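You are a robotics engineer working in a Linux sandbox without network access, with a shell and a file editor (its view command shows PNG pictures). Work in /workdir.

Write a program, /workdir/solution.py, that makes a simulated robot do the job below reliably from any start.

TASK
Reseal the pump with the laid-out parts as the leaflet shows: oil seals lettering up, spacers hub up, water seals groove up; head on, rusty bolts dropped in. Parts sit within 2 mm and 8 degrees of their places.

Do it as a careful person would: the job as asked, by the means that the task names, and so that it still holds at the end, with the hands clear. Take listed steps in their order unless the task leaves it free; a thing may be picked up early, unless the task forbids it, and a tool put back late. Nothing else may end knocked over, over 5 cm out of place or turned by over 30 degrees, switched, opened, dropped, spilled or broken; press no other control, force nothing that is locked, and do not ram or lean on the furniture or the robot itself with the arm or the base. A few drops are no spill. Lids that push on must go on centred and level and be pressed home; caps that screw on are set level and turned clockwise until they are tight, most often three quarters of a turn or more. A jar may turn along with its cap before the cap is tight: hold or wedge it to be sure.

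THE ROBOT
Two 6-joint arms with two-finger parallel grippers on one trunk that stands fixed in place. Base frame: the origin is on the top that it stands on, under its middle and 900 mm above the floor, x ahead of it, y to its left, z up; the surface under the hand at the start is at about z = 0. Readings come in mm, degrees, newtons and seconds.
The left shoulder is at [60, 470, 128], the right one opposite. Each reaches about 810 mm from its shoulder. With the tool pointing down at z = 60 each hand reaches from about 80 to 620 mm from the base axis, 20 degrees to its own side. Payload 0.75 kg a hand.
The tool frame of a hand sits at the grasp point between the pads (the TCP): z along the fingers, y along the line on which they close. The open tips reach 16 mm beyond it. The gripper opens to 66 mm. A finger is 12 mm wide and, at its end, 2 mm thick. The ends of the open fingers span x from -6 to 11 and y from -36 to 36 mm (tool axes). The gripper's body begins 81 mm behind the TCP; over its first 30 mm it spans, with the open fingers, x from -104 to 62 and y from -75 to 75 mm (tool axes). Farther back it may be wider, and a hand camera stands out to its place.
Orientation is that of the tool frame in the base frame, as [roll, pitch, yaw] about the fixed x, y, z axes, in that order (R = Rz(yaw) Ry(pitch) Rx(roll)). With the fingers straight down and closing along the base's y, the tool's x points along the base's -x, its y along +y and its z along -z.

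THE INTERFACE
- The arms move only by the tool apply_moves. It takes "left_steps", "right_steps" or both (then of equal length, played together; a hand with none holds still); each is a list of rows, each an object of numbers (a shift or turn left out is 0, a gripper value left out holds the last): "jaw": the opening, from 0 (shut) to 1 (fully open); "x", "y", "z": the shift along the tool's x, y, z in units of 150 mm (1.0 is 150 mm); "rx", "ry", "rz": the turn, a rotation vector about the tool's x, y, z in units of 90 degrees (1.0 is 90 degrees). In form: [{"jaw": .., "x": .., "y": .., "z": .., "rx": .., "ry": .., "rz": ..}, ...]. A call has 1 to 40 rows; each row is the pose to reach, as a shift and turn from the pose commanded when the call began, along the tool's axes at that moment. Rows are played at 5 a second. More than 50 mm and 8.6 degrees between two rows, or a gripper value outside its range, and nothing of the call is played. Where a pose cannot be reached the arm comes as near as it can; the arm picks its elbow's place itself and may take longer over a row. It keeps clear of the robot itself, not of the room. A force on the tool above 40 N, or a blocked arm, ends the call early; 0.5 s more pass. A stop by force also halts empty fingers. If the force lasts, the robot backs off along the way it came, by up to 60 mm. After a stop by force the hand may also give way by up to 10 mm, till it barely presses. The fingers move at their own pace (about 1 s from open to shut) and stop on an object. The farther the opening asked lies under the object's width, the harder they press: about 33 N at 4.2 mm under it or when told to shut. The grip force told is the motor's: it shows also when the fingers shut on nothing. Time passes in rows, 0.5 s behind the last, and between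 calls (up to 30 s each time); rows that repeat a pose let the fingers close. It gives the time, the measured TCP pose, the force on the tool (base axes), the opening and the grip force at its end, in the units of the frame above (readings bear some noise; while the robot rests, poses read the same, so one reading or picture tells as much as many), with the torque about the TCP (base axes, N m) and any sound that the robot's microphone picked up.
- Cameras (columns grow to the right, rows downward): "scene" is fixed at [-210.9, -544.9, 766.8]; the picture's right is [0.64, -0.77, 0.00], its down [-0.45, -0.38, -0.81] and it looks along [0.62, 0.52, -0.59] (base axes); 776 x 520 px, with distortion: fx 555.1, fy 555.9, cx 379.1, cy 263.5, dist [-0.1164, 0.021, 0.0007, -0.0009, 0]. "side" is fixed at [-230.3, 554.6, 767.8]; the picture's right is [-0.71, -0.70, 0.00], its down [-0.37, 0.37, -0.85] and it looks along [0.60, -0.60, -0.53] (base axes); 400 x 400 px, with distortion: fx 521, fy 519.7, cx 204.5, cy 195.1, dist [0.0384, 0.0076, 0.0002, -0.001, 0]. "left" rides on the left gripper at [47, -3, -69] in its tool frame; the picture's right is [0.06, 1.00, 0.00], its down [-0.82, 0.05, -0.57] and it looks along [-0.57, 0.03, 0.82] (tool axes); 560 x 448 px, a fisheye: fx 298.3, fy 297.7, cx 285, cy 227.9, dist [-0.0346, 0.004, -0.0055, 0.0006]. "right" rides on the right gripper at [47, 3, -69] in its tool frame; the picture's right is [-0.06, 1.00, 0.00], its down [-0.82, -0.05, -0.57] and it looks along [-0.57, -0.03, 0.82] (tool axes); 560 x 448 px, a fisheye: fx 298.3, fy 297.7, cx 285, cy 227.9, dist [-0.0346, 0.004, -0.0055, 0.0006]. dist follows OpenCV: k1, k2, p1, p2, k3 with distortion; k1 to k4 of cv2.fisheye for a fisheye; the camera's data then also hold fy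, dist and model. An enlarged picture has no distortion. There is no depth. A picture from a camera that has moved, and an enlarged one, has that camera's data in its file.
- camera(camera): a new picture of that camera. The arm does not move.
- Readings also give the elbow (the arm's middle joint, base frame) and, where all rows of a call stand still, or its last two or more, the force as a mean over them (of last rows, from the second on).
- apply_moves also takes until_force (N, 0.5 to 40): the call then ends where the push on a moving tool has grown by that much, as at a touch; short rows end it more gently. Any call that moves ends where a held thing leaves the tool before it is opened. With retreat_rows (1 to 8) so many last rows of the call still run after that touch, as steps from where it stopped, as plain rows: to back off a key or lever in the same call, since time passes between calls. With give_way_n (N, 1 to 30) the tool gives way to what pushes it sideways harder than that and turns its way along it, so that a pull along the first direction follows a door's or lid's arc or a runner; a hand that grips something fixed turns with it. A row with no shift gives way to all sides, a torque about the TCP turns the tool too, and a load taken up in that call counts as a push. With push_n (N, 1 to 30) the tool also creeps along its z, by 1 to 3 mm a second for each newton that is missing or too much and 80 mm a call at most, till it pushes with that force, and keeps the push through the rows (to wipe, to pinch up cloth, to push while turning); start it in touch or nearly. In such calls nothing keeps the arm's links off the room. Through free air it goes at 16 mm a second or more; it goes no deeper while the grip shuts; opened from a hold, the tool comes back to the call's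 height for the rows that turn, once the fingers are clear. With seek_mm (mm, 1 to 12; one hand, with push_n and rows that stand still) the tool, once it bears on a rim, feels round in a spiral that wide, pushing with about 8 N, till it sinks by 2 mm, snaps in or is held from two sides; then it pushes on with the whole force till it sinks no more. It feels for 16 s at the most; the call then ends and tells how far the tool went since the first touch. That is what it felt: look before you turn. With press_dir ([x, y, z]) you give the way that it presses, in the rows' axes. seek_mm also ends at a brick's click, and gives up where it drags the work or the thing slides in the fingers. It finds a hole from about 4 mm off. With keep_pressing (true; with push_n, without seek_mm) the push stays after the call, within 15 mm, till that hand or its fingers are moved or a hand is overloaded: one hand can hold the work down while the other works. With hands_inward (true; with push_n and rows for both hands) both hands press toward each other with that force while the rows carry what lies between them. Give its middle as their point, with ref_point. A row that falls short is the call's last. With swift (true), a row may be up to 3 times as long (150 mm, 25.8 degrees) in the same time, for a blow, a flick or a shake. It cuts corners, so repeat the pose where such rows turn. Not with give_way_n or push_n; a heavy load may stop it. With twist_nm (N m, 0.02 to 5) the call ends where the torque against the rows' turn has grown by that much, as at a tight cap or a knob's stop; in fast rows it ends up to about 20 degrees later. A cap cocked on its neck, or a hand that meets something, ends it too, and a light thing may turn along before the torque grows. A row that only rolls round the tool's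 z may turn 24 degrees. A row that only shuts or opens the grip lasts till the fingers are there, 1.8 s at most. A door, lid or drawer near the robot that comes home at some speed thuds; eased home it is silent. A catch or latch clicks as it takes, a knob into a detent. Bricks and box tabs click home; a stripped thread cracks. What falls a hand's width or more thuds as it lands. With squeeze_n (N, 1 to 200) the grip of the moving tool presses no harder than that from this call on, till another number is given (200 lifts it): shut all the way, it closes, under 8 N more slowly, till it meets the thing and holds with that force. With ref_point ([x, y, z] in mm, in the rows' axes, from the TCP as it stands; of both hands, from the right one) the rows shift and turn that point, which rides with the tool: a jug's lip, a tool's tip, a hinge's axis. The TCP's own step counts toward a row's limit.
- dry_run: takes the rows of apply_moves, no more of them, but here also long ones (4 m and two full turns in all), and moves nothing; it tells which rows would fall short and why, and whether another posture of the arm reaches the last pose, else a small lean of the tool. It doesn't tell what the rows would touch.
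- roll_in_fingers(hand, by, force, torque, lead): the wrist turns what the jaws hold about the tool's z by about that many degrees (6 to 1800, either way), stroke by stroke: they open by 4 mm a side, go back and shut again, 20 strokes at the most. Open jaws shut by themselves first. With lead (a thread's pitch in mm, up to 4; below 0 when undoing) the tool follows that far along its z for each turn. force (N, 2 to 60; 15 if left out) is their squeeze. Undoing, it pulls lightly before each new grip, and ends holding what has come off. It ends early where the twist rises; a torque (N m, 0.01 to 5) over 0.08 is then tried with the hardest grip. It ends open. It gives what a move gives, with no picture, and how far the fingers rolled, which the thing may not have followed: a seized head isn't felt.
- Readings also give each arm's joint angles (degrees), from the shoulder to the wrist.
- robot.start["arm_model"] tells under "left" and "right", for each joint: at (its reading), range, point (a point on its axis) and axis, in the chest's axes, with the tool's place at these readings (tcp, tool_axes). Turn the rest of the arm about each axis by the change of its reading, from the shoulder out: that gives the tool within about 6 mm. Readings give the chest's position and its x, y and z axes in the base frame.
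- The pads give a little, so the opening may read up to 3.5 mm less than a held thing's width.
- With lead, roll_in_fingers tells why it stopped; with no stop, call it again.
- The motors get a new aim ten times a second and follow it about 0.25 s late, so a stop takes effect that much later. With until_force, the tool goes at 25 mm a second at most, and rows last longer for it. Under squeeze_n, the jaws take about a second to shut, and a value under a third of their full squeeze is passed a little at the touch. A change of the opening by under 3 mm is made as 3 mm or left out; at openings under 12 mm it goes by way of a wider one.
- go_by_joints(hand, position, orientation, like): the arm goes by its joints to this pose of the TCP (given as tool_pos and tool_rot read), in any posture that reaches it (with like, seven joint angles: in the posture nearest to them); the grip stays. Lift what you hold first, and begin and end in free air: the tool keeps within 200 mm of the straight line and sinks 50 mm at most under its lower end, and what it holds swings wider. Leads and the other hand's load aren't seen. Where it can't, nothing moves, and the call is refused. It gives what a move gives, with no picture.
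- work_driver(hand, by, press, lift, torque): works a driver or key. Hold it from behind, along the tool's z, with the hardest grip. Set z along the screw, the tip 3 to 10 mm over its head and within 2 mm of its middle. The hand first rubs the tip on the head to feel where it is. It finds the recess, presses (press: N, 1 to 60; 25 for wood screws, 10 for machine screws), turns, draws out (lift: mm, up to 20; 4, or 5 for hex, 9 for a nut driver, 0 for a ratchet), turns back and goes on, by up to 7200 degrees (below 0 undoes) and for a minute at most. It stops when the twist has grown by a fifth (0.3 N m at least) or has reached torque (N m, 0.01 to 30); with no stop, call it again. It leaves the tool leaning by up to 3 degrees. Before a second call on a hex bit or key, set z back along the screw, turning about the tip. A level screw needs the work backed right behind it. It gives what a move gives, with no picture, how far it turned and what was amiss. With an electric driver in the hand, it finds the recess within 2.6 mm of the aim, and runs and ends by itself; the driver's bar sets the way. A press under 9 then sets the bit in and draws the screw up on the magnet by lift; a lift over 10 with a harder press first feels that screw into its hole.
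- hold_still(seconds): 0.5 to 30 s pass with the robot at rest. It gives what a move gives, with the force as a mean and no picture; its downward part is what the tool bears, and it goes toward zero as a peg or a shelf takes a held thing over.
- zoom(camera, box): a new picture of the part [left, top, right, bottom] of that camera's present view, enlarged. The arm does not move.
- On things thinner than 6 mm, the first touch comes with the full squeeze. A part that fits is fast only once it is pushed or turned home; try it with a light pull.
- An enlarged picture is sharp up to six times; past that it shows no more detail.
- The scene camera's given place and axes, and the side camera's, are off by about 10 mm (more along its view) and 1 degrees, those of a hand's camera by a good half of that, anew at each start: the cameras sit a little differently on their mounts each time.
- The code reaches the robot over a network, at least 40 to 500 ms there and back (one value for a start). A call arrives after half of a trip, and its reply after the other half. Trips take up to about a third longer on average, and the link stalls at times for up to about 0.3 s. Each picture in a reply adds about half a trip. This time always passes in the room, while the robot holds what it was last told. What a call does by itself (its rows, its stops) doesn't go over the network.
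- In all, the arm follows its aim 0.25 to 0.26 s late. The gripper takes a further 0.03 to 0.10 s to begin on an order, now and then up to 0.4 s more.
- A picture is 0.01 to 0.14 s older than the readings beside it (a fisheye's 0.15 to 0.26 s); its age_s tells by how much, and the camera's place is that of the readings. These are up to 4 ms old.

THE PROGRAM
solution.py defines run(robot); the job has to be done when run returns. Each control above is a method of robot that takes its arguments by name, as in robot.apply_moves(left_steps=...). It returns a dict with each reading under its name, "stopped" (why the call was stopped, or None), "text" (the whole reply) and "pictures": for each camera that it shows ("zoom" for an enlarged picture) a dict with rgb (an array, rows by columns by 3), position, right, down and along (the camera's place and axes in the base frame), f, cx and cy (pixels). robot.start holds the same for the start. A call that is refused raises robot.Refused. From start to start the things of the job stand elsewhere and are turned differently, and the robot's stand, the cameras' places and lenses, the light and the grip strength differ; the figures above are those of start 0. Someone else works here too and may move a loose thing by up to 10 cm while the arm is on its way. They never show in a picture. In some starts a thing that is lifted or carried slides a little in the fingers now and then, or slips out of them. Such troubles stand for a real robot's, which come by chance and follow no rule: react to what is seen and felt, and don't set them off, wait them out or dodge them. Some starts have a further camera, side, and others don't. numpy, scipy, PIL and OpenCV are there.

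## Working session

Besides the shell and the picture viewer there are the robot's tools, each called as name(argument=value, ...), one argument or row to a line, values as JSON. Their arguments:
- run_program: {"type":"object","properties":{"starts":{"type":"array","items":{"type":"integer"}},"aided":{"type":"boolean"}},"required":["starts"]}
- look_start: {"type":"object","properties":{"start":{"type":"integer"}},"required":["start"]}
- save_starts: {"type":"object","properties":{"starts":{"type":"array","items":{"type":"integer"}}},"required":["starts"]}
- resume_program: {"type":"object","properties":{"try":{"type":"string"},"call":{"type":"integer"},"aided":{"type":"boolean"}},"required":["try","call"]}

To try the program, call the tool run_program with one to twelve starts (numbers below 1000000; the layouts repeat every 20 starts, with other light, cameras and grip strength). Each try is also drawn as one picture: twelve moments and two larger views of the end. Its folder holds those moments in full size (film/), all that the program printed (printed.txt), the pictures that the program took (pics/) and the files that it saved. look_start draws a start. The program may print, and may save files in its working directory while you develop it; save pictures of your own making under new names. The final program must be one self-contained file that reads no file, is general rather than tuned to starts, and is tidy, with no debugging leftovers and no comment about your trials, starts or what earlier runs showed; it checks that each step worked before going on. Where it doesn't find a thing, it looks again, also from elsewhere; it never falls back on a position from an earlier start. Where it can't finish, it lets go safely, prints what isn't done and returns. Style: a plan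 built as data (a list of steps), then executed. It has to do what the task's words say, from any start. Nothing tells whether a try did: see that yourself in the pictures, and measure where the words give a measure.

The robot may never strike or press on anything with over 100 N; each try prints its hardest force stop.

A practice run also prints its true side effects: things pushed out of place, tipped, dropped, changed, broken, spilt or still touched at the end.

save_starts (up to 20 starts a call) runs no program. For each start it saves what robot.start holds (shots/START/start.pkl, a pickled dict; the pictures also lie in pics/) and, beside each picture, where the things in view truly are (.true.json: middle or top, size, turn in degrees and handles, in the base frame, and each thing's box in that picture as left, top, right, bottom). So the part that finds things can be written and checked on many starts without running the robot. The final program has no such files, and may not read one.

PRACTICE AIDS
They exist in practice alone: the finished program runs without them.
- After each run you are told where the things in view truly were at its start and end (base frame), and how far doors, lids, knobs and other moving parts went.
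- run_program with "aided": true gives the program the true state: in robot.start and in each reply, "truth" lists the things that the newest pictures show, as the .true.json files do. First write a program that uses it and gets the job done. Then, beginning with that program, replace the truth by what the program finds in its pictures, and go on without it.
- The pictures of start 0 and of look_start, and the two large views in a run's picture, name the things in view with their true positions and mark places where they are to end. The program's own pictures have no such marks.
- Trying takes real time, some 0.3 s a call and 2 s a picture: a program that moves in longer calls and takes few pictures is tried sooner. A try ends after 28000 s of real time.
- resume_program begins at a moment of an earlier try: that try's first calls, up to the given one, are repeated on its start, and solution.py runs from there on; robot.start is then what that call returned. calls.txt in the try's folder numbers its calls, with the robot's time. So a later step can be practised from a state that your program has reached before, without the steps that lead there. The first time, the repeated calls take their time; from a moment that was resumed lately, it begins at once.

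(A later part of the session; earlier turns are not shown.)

View /tmp/m.png

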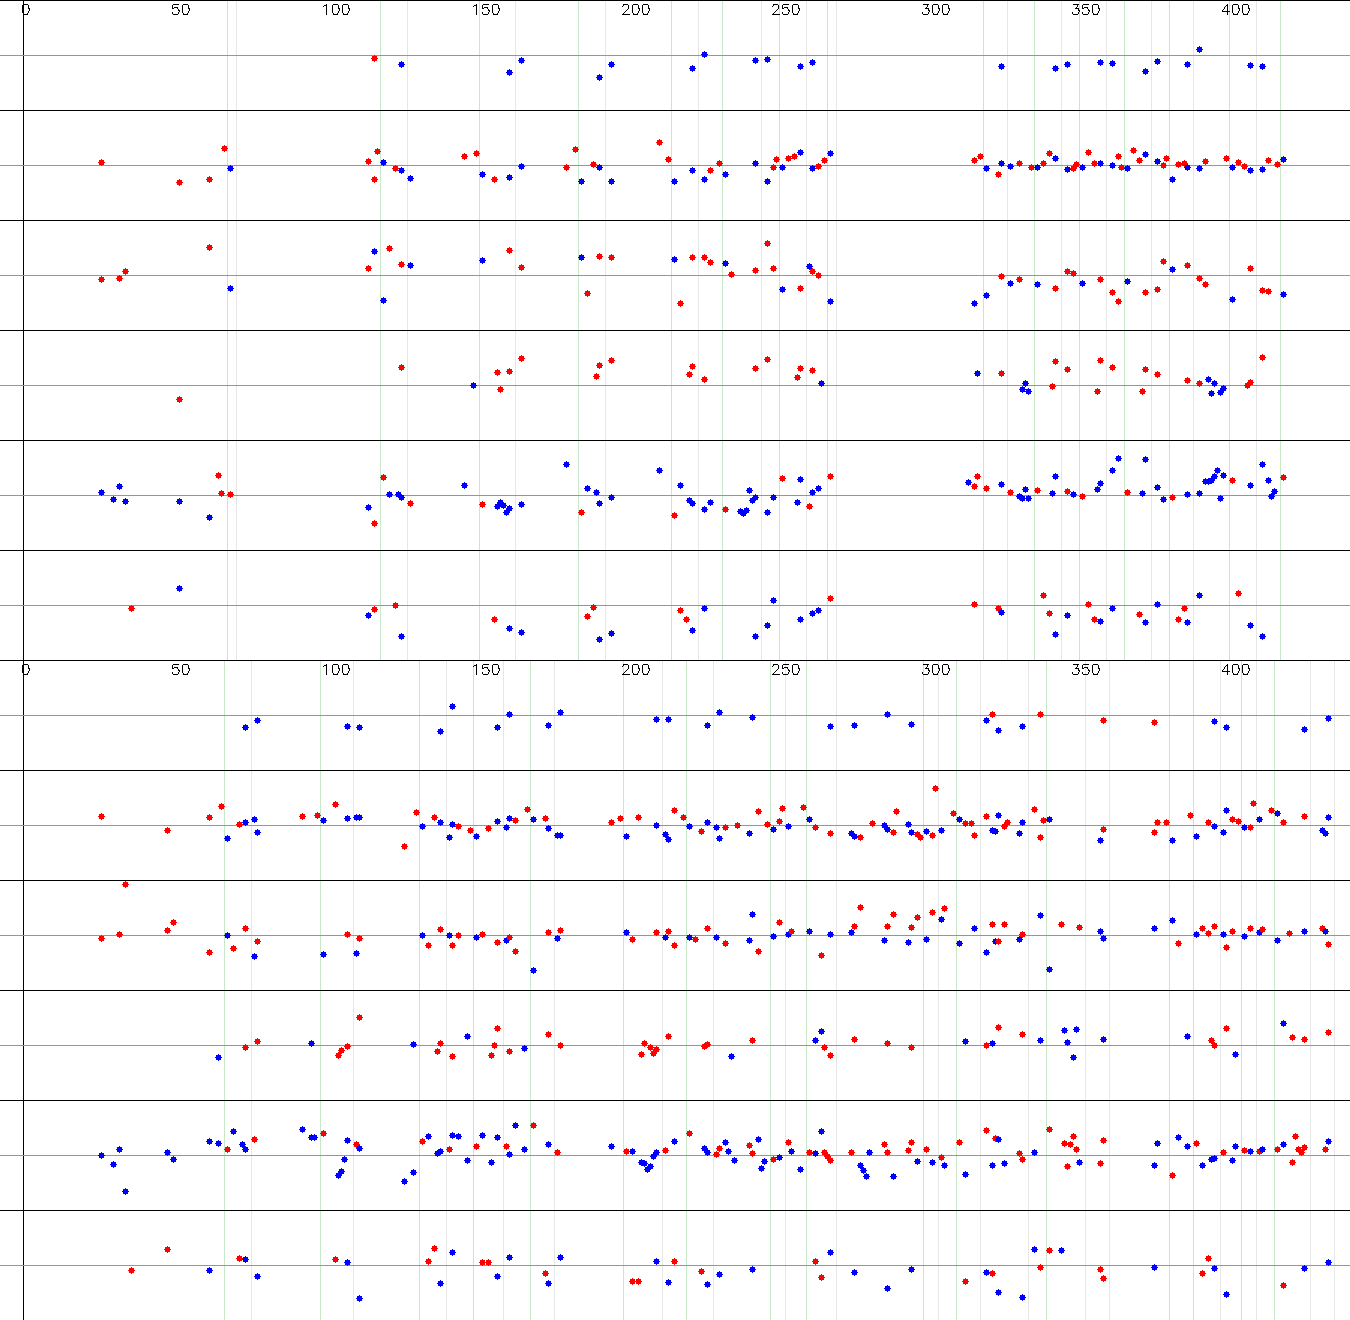

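```bash
cd /workdir && wc -l dev/src/*.py dev/*.py && cat dev/src/a_core.py
```

```text
   636 dev/src/a_core.py
   183 dev/src/b_edges.py
   135 dev/src/c_parts.py
   115 dev/src/d_map.py
   164 dev/src/e_see.py
   111 dev/src/f_bench.py
   182 dev/src/g_stock.py
   130 dev/src/h_handle.py
    80 dev/src/i_rings.py
   197 dev/src/j_head.py
    56 dev/src/k_bolts.py
     9 dev/src/z_plan.py
    64 dev/ba.py
   114 dev/devlib.py
    58 dev/exp1.py
    51 dev/exp2.py
    52 dev/exp3.py
    45 dev/exp3b.py
    57 dev/exp4.py
    40 dev/exp4b.py
    12 dev/exp5.py
    12 dev/exp6.py
    51 dev/exp7.py
    42 dev/exp8.py
    86 dev/exp9.py
    21 dev/fitshape.py
    12 dev/fr.py
    42 dev/gauge.py
    45 dev/geo.py
    10 dev/holds.py
    14 dev/joints.py
    45 dev/kfit.py
    21 dev/kin.py
    33 dev/lag.py
    37 dev/lib0.py
    16 dev/mapdev.py
    14 dev/multi.py
   170 dev/old_edges.py
    15 dev/pics.py
    11 dev/sub.py
    36 dev/t_hop.py
    25 dev/t_insp.py
    13 dev/t_map.py
  3262 total
import math
from functools import partial
from itertools import product

import cv2
import numpy as np
from scipy import ndimage
from scipy.spatial.transform import Rotation

UP = np.array([0.0, 0.0, 1.0])
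EX, EY = np.eye(3)[:2]
HANDS = ("left", "right")


class Failed(Exception):
    """A step could not be done."""


# ---------------------------------------------------------------- geometry

def vec(*values):
    return np.array(values, float)


def norm(v):
    return float(np.linalg.norm(v))


def unit(v):
    v = np.asarray(v, float)
    return v / (np.linalg.norm(v, axis=-1, keepdims=True) + 1e-12)


def turn(rotvec):
    """Rotation matrix of a rotation vector in degrees."""
    return cv2.Rodrigues(np.radians(np.asarray(rotvec, float)))[0]


def turn_of(rot):
    return np.degrees(Rotation.from_matrix(rot).as_rotvec())


def rot_y(deg):
    c, s = math.cos(math.radians(deg)), math.sin(math.radians(deg))
    return np.array([[c, 0, s], [0, 1, 0], [-s, 0, c]])


def rot_z(deg):
    c, s = math.cos(math.radians(deg)), math.sin(math.radians(deg))
    return np.array([[c, -s, 0], [s, c, 0], [0, 0, 1]])


def swing(a, b):
    """The least rotation that takes direction a to direction b."""
    axis = np.cross(unit(a), unit(b))
    return turn(unit(axis) * math.degrees(math.atan2(norm(axis), unit(a) @ unit(b))))


def angle_between(a, b):
    return math.degrees(math.acos(np.clip(unit(a) @ unit(b), -1, 1)))


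def heading(v):
    return math.degrees(math.atan2(v[1], v[0]))


def wrap(deg):
    return (deg + 180) % 360 - 180


def nearest_rotation(m):
    u, _, vt = np.linalg.svd(m)
    return u @ vt


def attitude(yaw, lean=0.0):
    """Fingers down, the camera looking toward yaw; a positive lean raises the camera."""
    return rot_z(yaw) @ rot_y(180 + lean)


class Pose:
    """A rigid transform."""

    def __init__(self, p, rot):
        self.p, self.rot = np.asarray(p, float), np.asarray(rot, float)

    def __matmul__(self, other):
        return Pose(self.p + self.rot @ other.p, self.rot @ other.rot)

    def __call__(self, points):
        return np.asarray(points, float) @ self.rot.T + self.p

    def inv(self):
        return Pose(-self.rot.T @ self.p, self.rot.T)

    def shifted(self, d):
        return Pose(self.p + d, self.rot)

    def toward(self, other, part):
        w = turn_of(self.rot.T @ other.rot)
        return Pose(self.p + part * (other.p - self.p), self.rot @ turn(part * w))


def pose_at(point, in_tool, rot):
    """The tool pose of this rotation that brings a point of the tool to a place."""
    return Pose(point - rot @ in_tool, rot)


class Kinematics:
    """An arm with a spherical wrist, its lengths taken from the robot's arm model."""

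    JOINTS = [0, 1, 3, 4, 5, 6]

    def __init__(self, model, chest):
        axes = unit(np.array(model["axis"])[self.JOINTS])
        points = np.array(model["point"])[self.JOINTS] + chest
        link = Pose(np.zeros(3), np.eye(3))
        zero_axes, zero_points = [], []
        for axis, point, at in zip(axes, points, np.array(model["at"])[self.JOINTS]):
            zero_axes.append(link.rot @ axis)
            zero_points.append(link(point))
            back = turn(-at * axis)
            link = link @ Pose(point - back @ point, back)
        self.sign = np.round(np.sum(zero_axes, axis=1))
        self.range = np.array(model["range"])[self.JOINTS]
        self.shoulder = zero_points[1]
        upper = zero_points[2] - self.shoulder
        self.upper = norm(upper)
        self.crank = math.degrees(math.atan2(upper[0], upper[2]))
        self.fore = norm(zero_points[4] - zero_points[2])
        self.hand = norm(link(np.array(model["tcp"]) + chest) - zero_points[4])

    def frames(self, q):
        """The elbow, the wrist and the tool's pose."""
        t = q * self.sign
        base = rot_z(t[0])
        elbow = self.shoulder + self.upper * (base @ rot_y(t[1] + self.crank))[:, 2]
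        fore = base @ rot_y(t[1] + t[2])
        wrist = elbow + self.fore * fore[:, 2]
        rot = fore @ rot_z(t[3]) @ rot_y(t[4]) @ rot_z(t[5])
        return elbow, wrist, Pose(wrist + self.hand * rot[:, 2], rot)

    def forward(self, q):
        return self.frames(q)[2]

    def inverse(self, pose, near=None):
        """Joint angles with the wrist bent down (or nearest to `near`); None out of reach."""
        w = pose.p - self.hand * pose.rot[:, 2] - self.shoulder
        bend = (w @ w - self.upper ** 2 - self.fore ** 2) / (2 * self.upper * self.fore)
        if abs(bend) > 1:
            if near is None:
                return None
            bend = np.sign(bend)
        bend = math.acos(bend)
        rise = math.atan2(math.hypot(w[0], w[1]), w[2]) - math.atan2(
            self.fore * math.sin(bend), self.upper + self.fore * math.cos(bend))
        t = [heading(w), math.degrees(rise) - self.crank, math.degrees(bend) + self.crank]
        m = (rot_z(t[0]) @ rot_y(t[1] + t[2])).T @ pose.rot
        t += [heading(m[:, 2]), math.degrees(math.acos(np.clip(m[2, 2], -1, 1))),
              heading((-m[2, 0], m[2, 1]))]
        q = np.array(t) * self.sign
        if near is None:
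            return q
        other = q * [1, 1, 1, 1, -1, 1] + [0, 0, 0, 180, 0, 180]
        options = [near + wrap(o - near) for o in (q, other)]
        return min(options, key=lambda o: np.abs(o - near).sum())

    def jacobian(self, q, in_tool):
        """Shift of a point of the tool (mm) and the tool's turn, per degree of each joint."""
        here = self.forward(q)
        columns = []
        for d in np.eye(6) * 0.01:
            there = self.forward(q + d)
            spin = there.rot @ here.rot.T
            columns.append(np.r_[there(in_tool) - here(in_tool),
                                 np.degrees([spin[2, 1], spin[0, 2], spin[1, 0]])] * 100)
        return np.array(columns).T


# ---------------------------------------------------------------- pictures

class Picture:
    """A hand camera's picture; its pose follows the arm's present calibration."""

    def __init__(self, data, arm):
        self.rgb = np.ascontiguousarray(data["rgb"])
        self.height, self.width = self.rgb.shape[:2]
        self.focal = vec(data["f"], data.get("fy", data["f"]))
        self.centre = vec(data["cx"], data["cy"])
        self.dist = np.array(data["dist"], float) if data.get("model") == "fisheye" else None
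        axes = np.array([data["right"], data["down"], data["along"]], float).T
        self.given = Pose(data["position"], nearest_rotation(axes))
        self.arm, self.jaw, self.tool_read = arm, arm.jaw, arm.read_pose()
        self.locate()

    def locate(self):
        self.q = self.arm.joints_of_camera(self.given, self.tool_read)
        self.tool = self.arm.true_pose(self.q)
        self.camera = self.tool @ self.arm.mount

    def stretch(self, angle):
        k, a = self.dist, angle * angle
        return 1 + a * (k[0] + a * (k[1] + a * (k[2] + a * k[3])))

    def pixels(self, local):
        """Pixels of points given in the camera's frame."""
        if self.dist is None:
            return self.centre + self.focal * local[..., :2] / np.maximum(local[..., 2:], 1e-6)
        r = np.hypot(local[..., 0], local[..., 1]) + 1e-12
        angle = np.minimum(np.arctan2(r, local[..., 2]), 1.25)
        return self.centre + self.focal * local[..., :2] * (angle * self.stretch(angle) / r)[..., None]

    def project(self, points):
        return self.pixels((np.asarray(points, float) - self.camera.p) @ self.camera.rot)

    def rays(self, uv):
        """Directions of pixels in the camera's frame."""
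        xy = (np.asarray(uv, float) - self.centre) / self.focal
        if self.dist is None:
            return unit(np.concatenate([xy, np.ones_like(xy[..., :1])], -1))
        r = np.linalg.norm(xy, axis=-1, keepdims=True) + 1e-12
        angle = r
        for _ in range(8):
            angle = r / self.stretch(np.minimum(angle, 1.25))
        return np.concatenate([xy / r * np.sin(angle), np.cos(angle)], -1)

    def on_level(self, uv, z):
        d = self.rays(uv) @ self.camera.rot.T
        return self.camera.p + d * ((z - self.camera.p[2]) / d[..., 2])[..., None]

    def shows(self, uv, margin=0):
        inside = ((uv[..., 0] >= margin) & (uv[..., 0] <= self.width - 1 - margin)
                  & (uv[..., 1] >= margin) & (uv[..., 1] <= self.height - 1 - margin))
        if self.dist is None:
            return inside
        return inside & (np.linalg.norm((uv - self.centre) / self.focal, axis=-1) < 0.93)

    def sample(self, image, uv):
        """Values of an image of this picture's size at a 2-D array of pixels."""
        uv = uv.astype(np.float32)
        return cv2.remap(image, uv[..., 0], uv[..., 1], cv2.INTER_LINEAR,
                         borderMode=cv2.BORDER_REPLICATE)

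    def gray(self):
        return cv2.cvtColor(self.rgb.astype(np.float32), cv2.COLOR_RGB2GRAY)


# ---------------------------------------------------------------- the arm

OPEN = 66.0
TIP = vec(2.8, 0, 16)  # the middle of the fingers' ends, in the tool's frame
WAIST, SHOULDER, ELBOW, FOREARM, WRIST, ROLL = range(6)
STIFFNESS = vec(0.75, 3.6, 3.8, 1.0, 1.5, 0.5)  # N m a degree


class Arm:
    """One arm: its calibration, its commanded pose and its moves, all in true coordinates."""

    def __init__(self, robot, hand):
        start = robot.start
        self.robot, self.hand, self.side = robot, hand, 1 if hand == "left" else -1
        self.kin = Kinematics(start["arm_model"][hand], np.array(start["chest position"]))
        self.reading = start
        self.q = np.array(start[hand + "_joint angles"])[Kinematics.JOINTS]
        self.note(start)
        self.command, self.load = self.read_pose(), 0.0
        self.offset = np.zeros(6)
        camera = start["pictures"][hand]
        axes = nearest_rotation(np.array([camera["right"], camera["down"], camera["along"]]).T)
        self.given_mount = self.read_pose().inv() @ Pose(camera["position"], axes)
        self.given_bias = np.zeros(3)
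        self.mount = self.given_mount
        self.lens = Picture(camera, self)

    def read_pose(self):
        rot = Rotation.from_euler("xyz", self.reading[self.hand + "_tool_rot"], degrees=True)
        return Pose(self.reading[self.hand + "_tool_pos"], rot.as_matrix())

    def note(self, reading):
        self.reading = reading
        self.jaw = reading[self.hand + "_gripper_width"]
        near = np.array(reading[self.hand + "_joint angles"])[Kinematics.JOINTS]
        self.q = self.kin.inverse(self.read_pose(), near)

    def joints_of_camera(self, given, tool_read):
        pose = given.shifted(-self.given_bias) @ self.given_mount.inv()
        return self.kin.inverse(pose, self.kin.inverse(tool_read, self.q))

    def true_pose(self, q=None):
        return self.kin.forward((self.q if q is None else q) + self.offset)

    def joints(self, pose, near=None):
        """Joint readings at which the tool truly has this pose."""
        q = self.kin.inverse(pose, None if near is None else near + self.offset)
        return None if q is None else q - self.offset

    def margin(self, q):
        """Degrees that this posture keeps from the joints' limits and from singular postures."""
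        if q is None:
            return -99.0
        limits = min((q - self.kin.range[:, 0]).min(), (self.kin.range[:, 1] - q).min())
        return min(limits, q[2] - self.kin.crank - 10, abs(q[4]) - 12)

    def strain(self, q):
        """How ill a posture suits fine work; infinite if it cannot be taken."""
        if self.margin(q) < 3 or q[ELBOW] < 42:
            return math.inf
        return (max(0, 62 - q[ELBOW]) + 0.4 * max(0, abs(q[FOREARM]) - 55) + max(0, 30 - q[WRIST])
                + 0.1 * max(0, abs(q[ROLL]) - 90) + 0.3 * max(0, q[WRIST] - 110))

    def look(self):
        data = self.robot.camera(camera=self.hand)["pictures"][self.hand]
        return self.seen(data)

    def zoom(self, points, margin=0.0):
        """An enlarged picture round these points."""
        points = np.atleast_2d(points)
        camera = self.true_pose() @ self.mount
        uv = self.lens.pixels(camera.inv()(points))
        pad = margin * self.lens.focal[0] / norm(points.mean(0) - camera.p)
        half = min(max((uv.max(0) - uv.min(0)).max() / 2 + pad, 42), 200)
        size = vec(self.lens.width, self.lens.height)
        middle = np.clip((uv.max(0) + uv.min(0)) / 2, half, size - half)
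        box = [int(round(v)) for v in np.r_[middle - half, middle + half]]
        return self.seen(self.robot.zoom(camera=self.hand, box=box)["pictures"]["zoom"])

    def seen(self, data):
        picture = Picture(data, self)
        self.q = picture.q
        return picture

    def play(self, poses, jaws, **options):
        """Send commanded poses as rows, in as few calls as the limits allow; gives why it stopped."""
        queue, last = [], self.command
        for pose, jaw in zip(poses, jaws):
            count = math.ceil(max(norm(pose.p - last.p) / 48, norm(turn_of(last.rot.T @ pose.rot)) / 8, 1))
            queue += [(last.toward(pose, (k + 1) / count), jaw) for k in range(count)]
            last = pose
        stopped = None
        while queue and not stopped:
            rows = []
            for pose, jaw in queue[:40]:
                step = self.command.inv() @ pose
                spin = turn_of(step.rot)
                if norm(spin) > 150:
                    break
                row = dict(zip(("x", "y", "z", "rx", "ry", "rz"),
                               map(float, np.r_[step.p / 150, spin / 90])))
                if jaw is not None:
                    row["jaw"] = float(np.clip(jaw / OPEN, 0, 1))
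                rows.append(row)
            self.note(self.robot.apply_moves(**{self.hand + "_steps": rows}, **options))
            self.command, queue = queue[len(rows) - 1][0], queue[len(rows):]
            stopped = self.reading["stopped"] or ("out of reach" in self.reading["text"] and "out of reach")
        if stopped:
            self.take_command()
        return stopped

    def droop(self, q):
        """How far each joint hangs behind its command by gravity, and trails it by friction."""
        elbow, wrist, tool = self.kin.frames(q)
        t = q * self.kin.sign
        fore = rot_z(t[0]) @ rot_y(t[1] + t[2])
        out = (elbow - self.kin.shoulder) @ rot_z(t[0])[:, 0] / self.kin.upper
        lever = np.cross(UP, tool.rot[:, 2])
        roll, pitch = lever @ fore[:, 2], lever @ (fore @ rot_z(t[3]))[:, 1]
        sag = vec(0, -0.56 - 0.84 * out, -0.48, 0.37 * roll, -0.18 * pitch, 0)
        friction = vec(0.14, 0.5 + 0.48 * abs(out), 0.38, 0.13, 0.16, 0.1)
        if self.load:
            extra = self.load * self.kin.jacobian(q, TIP)[2] * 57.3 / 1000 / STIFFNESS
            sag, friction = sag + extra, friction + 0.3 * np.abs(extra)
        return sag, friction

    def take_command(self):
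        """Give an absolute command for the present posture, so that the commanded pose is known."""
        pose = self.kin.forward(self.q + self.droop(self.q)[0])
        angles = Rotation.from_matrix(pose.rot).as_euler("xyz", degrees=True)
        try:
            self.note(self.robot.go_by_joints(hand=self.hand, position=pose.p.tolist(), orientation=angles.tolist(),
                                              like=self.reading[self.hand + "_joint angles"]))
        except self.robot.Refused:
            pass
        self.command = pose

    def steps(self, start, goal, pace, straight):
        """Joint angles from start to goal, along a line in space or in the joints."""
        a, b = self.kin.forward(start), self.kin.forward(goal)
        count = max(1, math.ceil(norm(b.p - a.p) / pace))
        while True:
            path = [start]
            for k in range(1, count + 1):
                q = start + (goal - start) * k / count
                path.append(self.kin.inverse(a.toward(b, k / count), q) if straight else q)
            poses = [self.kin.forward(q) for q in path]
            most = max(max(norm(v.p - u.p) / pace, norm(turn_of(u.rot.T @ v.rot)) / 5)
                       for u, v in zip(poses, poses[1:]))
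            if most <= 1.001:
                return path[1:]
            count = math.ceil(count * most)

    def follow(self, legs, jaw=None, rest=1, **options):
        """Go through legs of (joint angles, mm a row, straight), leading each joint by its friction."""
        path, commands = [self.q], []
        for goal, pace, straight in legs:
            path += self.steps(path[-1], goal, pace, straight)
        for before, q in zip(path, path[1:]):
            sag, friction = self.droop(q)
            commands.append(self.kin.forward(q + sag + friction * np.clip((q - before) / 0.03, -1, 1)))
        commands += commands[-1:] * rest
        return self.play(commands, [jaw] * len(commands), **options)

    def move(self, *poses, pace=25.0, **options):
        """Go in straight lines through true poses."""
        legs, q = [], self.q
        for pose in poses:
            q = self.joints(pose, q)
            legs.append((q, pace, True))
        return self.follow(legs, **options)

    def route(self, goal, height, pace=35.0):
        """Legs that rise, swing over at this height of the fingertips, and come down to a true pose."""
        legs = []
        for pose, near in ((self.true_pose(), self.q), (goal, None)):
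            rise = max(0.0, height - pose(TIP)[2])
            while rise > 5 and self.margin(self.joints(pose.shifted(rise * UP))) < 0:
                rise -= 5
            legs.append((self.joints(pose.shifted(rise * UP), near), pace, near is not None))
        return legs + [(self.joints(goal), pace * 0.6, True)]

    def travel(self, goal, height, **options):
        return self.follow(self.route(goal, height), **options)

    def grip(self, width, **options):
        rest = self.kin.forward(self.q + self.droop(self.q)[0])
        return self.play([rest] * 3, [None, width, width], **options)

    def lacking(self, point, target):
        """Turns of shoulder, forearm and wrist that bring a point of the tool to a target, and their mm."""
        joints, turns = [SHOULDER, FOREARM, WRIST], np.zeros(6)
        slopes = self.kin.jacobian(self.q + self.offset, point)[:3]
        for _ in range(2):
            turns[joints] += np.linalg.solve(slopes[:, joints], target - self.true_pose(self.q + turns)(point))
        return turns, turns * np.linalg.norm(slopes, axis=0), slopes

    def above(self, pose, height):
        """Joint angles from which the shoulder alone lowers the tool by this height to a pose."""
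        q = self.joints(pose, self.q)
        q[SHOULDER] += height / self.kin.jacobian(q, TIP)[2, SHOULDER]
        return q

    def align(self, point, target, within, tries=14):
        """Aim the wrist so that the shoulder alone will lower a point of the tool onto a target.

        The joints stick and slip, so each try backs off by a degree and lands anew.
        """
        for _ in range(tries):
            turns, miss, slopes = self.lacking(point, target)
            if math.hypot(miss[FOREARM], miss[WRIST]) < within:
                return True
            wanted = np.isin(np.arange(6), (FOREARM, WRIST)) & (np.abs(miss) > 0.6 * within)
            goal = self.q + wanted * turns
            back = goal + wanted * np.where(slopes[2] > -0.3, 0.8, -0.8)
            self.follow([(back, 25, False), (goal, 2, False)])
        return False

    def lower(self, point, z, pace=3.0, **options):
        """Bring a point of the tool to a level by the shoulder alone."""
        goal = self.q.copy()
        goal[SHOULDER] += (z - self.true_pose()(point)[2]) / self.kin.jacobian(self.q, point)[2, SHOULDER]
        return self.follow([(goal, pace, False)], **options)


# ---------------------------------------------------------------- self-calibration

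def skew(v):
    return np.cross(np.eye(3), v[..., None, :])


def find_features(picture):
    gray = (255 * (picture.gray() / 255) ** 0.6).astype(np.uint8)
    gray = cv2.resize(gray, None, fx=2, fy=2, interpolation=cv2.INTER_CUBIC)
    sift = cv2.SIFT_create(nfeatures=1500, contrastThreshold=0.012)
    keys, codes = sift.detectAndCompute(gray, cv2.resize(picture.arm.open_view, None, fx=2, fy=2))
    uv = (np.array([k.pt for k in keys]) + 0.25) / 2 - 0.5
    return picture.rays(uv), np.sqrt(codes / codes.sum(1, keepdims=True))


def feature_tracks(pictures):
    """Lists of (picture index, ray) that show one and the same spot of the room."""
    features = [find_features(p) for p in pictures]
    parent = {}

    def root(key):
        while parent.setdefault(key, key) != key:
            key = parent[key]
        return key

    for i, (rays_i, codes_i) in enumerate(features):
        for j, (rays_j, codes_j) in enumerate(features[:i]):
            likeness = codes_i @ codes_j.T
            best = likeness.argmax(1)
            top = np.sqrt(np.maximum(1 - np.partition(likeness, -2, axis=1)[:, -2:], 0))
            a = np.flatnonzero(top[:, 1] < 0.78 * top[:, 0])
            b = best[a]
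            one, two = pictures[i].camera, pictures[j].camera
            plane = unit(np.cross(two.p - one.p, rays_i[a] @ one.rot.T))
            fits = np.abs(np.sum(plane * (rays_j[b] @ two.rot.T), 1)) < 0.22
            a, b = a[fits], b[fits]
            if len(a) < 14:
                continue
            _, inlier = cv2.findEssentialMat(
                rays_i[a, :2] / rays_i[a, 2:], rays_j[b, :2] / rays_j[b, 2:], np.eye(3),
                cv2.RANSAC, 0.999, 0.003)
            if inlier is not None and inlier.sum() >= 14:
                for k in np.flatnonzero(inlier):
                    parent[root((i, a[k]))] = root((j, b[k]))
    groups = {}
    for key in list(parent):
        groups.setdefault(root(key), []).append(key)
    return [[(i, features[i][0][k]) for i, k in group] for group in groups.values()
            if len(group) >= 3 and len({i for i, _ in group}) == len(group)]


def crossing(origins, directions):
    """The point nearest to some rays, and how well they fix it."""
    across = np.eye(3) - directions[:, :, None] * directions[:, None, :]
    total = across.sum(0) + 1e-9 * np.eye(3)
    return np.linalg.solve(total, np.einsum("nij,nj->i", across, origins)), np.linalg.eigvalsh(total)[0]


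def open_view(pictures):
    """The part of a hand camera's pictures that its own dark fingers leave free."""
    bright = np.percentile([p.gray() for p in pictures], 85, axis=0)
    return cv2.erode(np.uint8(bright > 0.4 * np.percentile(bright, 80)), np.ones((11, 11)))


def fit_given_mount(arm, pictures):
    """How the camera's given place relates to the tool's reading."""
    rots = [p.tool_read.rot.T @ p.given.rot for p in pictures]
    rows = [np.c_[p.tool_read.rot, np.eye(3)] for p in pictures] + [0.2 * np.eye(6)[3:]]
    gaps = [p.given.p - p.tool_read.p for p in pictures] + [np.zeros(3)]
    x = np.linalg.lstsq(np.vstack(rows), np.concatenate(gaps), rcond=None)[0]
    arm.given_mount, arm.given_bias = Pose(x[:3], nearest_rotation(np.mean(rots, 0))), x[3:]
    arm.mount = arm.given_mount


def calibrate(arms, pictures):
    """Bundle adjustment of the joints' zero errors and the cameras' mounts; gives the spots."""
    for arm in arms:
        own = [p for p in pictures if p.arm is arm]
        arm.open_view = open_view(own)
        fit_given_mount(arm, own)
    for picture in pictures:
        picture.locate()
    tracks, spots = [], []
    for track in feature_tracks(pictures):
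        spot, strength = crossing(np.array([pictures[i].camera.p for i, _ in track]),
                                  np.array([pictures[i].camera.rot @ ray for i, ray in track]))
        if strength > 0.02:
            tracks.append(track)
            spots.append(spot)
    if len(tracks) < 60:
        raise Failed("too few features to calibrate the hand cameras")
    spots = np.array(spots)
    view = np.array([i for track in tracks for i, _ in track])
    spot = np.array([k for k, track in enumerate(tracks) for _ in track])
    ray = np.array([r for track in tracks for _, r in track])
    spread = np.r_[np.tile([2, 2, 2, 6, 2, 2, 6, 6, 8, 0.5, 0.5, 0.5], len(arms)),
                   np.tile([0.2, 0.2, 0.2, 0.03, 0.03, 0.03], len(pictures))]
    x = np.zeros(len(spread))
    first = 12 * len(arms)
    for scale in (30, 20, 10, 10, 5, 5, 3, 2, 1.5, 1, 1, 0.7, 0.7, 0.5, 0.5, 0.5, 0.5, 0.5):
        places, rots = [], []
        slopes = np.zeros((len(pictures), 6, len(x)))
        for i, picture in enumerate(pictures):
            k, arm, own = 12 * arms.index(picture.arm), picture.arm, slice(first + 6 * i, first + 6 * i + 6)
            places.append(picture.camera.p + x[own][:3])
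            rots.append(turn(x[own][3:]) @ picture.camera.rot)
            slopes[i, :, k:k + 6] = arm.kin.jacobian(picture.q + arm.offset, arm.mount.p)
            slopes[i, :3, k + 6:k + 9] = slopes[i, 3:, k + 9:k + 12] = picture.tool.rot
            slopes[i, :, own] = np.eye(6)
        to_spot = spots[spot] - np.array(places)[view]
        d, seen = unit(to_spot), np.einsum("nij,nj->ni", np.array(rots)[view], ray)
        error = 300 * (d - seen)
        miss = np.linalg.norm(error, axis=1)
        weight = 3 / np.sqrt(1 + (miss / scale) ** 2)[:, None, None]
        by_spot = (300 * weight * (np.eye(3) - d[:, :, None] * d[:, None, :])
                   / np.linalg.norm(to_spot, axis=1)[:, None, None])
        by_x = np.concatenate([-by_spot, np.radians(300) * weight * skew(seen)], 2) @ slopes[view]
        error = error[:, :, None] * weight
        own = np.tile(1e-5 * np.eye(3), (len(spots), 1, 1))
        mixed, pull = np.zeros((len(spots), 3, len(x))), np.zeros((len(spots), 3, 1))
        for total, term in ((own, by_spot), (mixed, by_x), (pull, error)):
            np.add.at(total, spot, by_spot.transpose(0, 2, 1) @ term)
        inverse = np.linalg.inv(own)
        flat, shared = by_x.reshape(-1, len(x)), mixed.reshape(-1, len(x))
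        step = np.linalg.solve(
            flat.T @ flat - shared.T @ (inverse @ mixed).reshape(-1, len(x)) + np.diag(spread ** -2),
            shared.T @ (inverse @ pull).ravel() - flat.T @ error.ravel() - x / spread ** 2)
        spots -= (inverse @ (pull + mixed @ step[:, None]))[:, :, 0]
        x += step
        for k, arm in enumerate(arms):
            part = x[12 * k:12 * k + 12]
            arm.offset = part[:6].copy()
            arm.mount = Pose(arm.given_mount.p + part[6:9], turn(part[9:]) @ arm.given_mount.rot)
        for picture in pictures:
            picture.locate()
    if np.median(miss) > 0.8:
        raise Failed("the hand cameras' pictures do not agree")
    good = np.bincount(spot, miss > 1, len(spots)) == 0
    return spots[good]


SURVEY = [  # x, y toward the hand's own side, z, yaw toward that side, lean, sideways lean
    (390, 240, 210, 0, 25, 0),
    (330, 130, 130, 50, 0, 0),
    (260, 120, 200, 20, 20, -15),
    (260, 20, 160, -60, 5, 0),
    (370, 60, 150, -110, -5, -10),
    (420, 20, 140, -45, -15, 0),
    (490, 120, 150, -20, -5, -10),
    (470, 200, 200, -80, 10, -15),
    (400, 200, 240, -130, 15, 10),
    (400, 160, 260, -30, -5, 20),
]


def survey_poses(arm, round_number):
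    dx, dy, dz, dyaw = ((0, 0, 0, 0), (-30, 40, 10, 15), (-15, 70, 25, -20))[round_number % 3]
    for x, y, z, yaw, lean, sideways in SURVEY:
        yield Pose((x + dx, arm.side * (y + dy), z + dz),
                   attitude(arm.side * (yaw + dyaw), lean) @ turn((arm.side * sideways, 0, 0)))


def park(arm):
    arm.travel(Pose((270, arm.side * 420, 240), attitude(-arm.side * 15)), 200)
```

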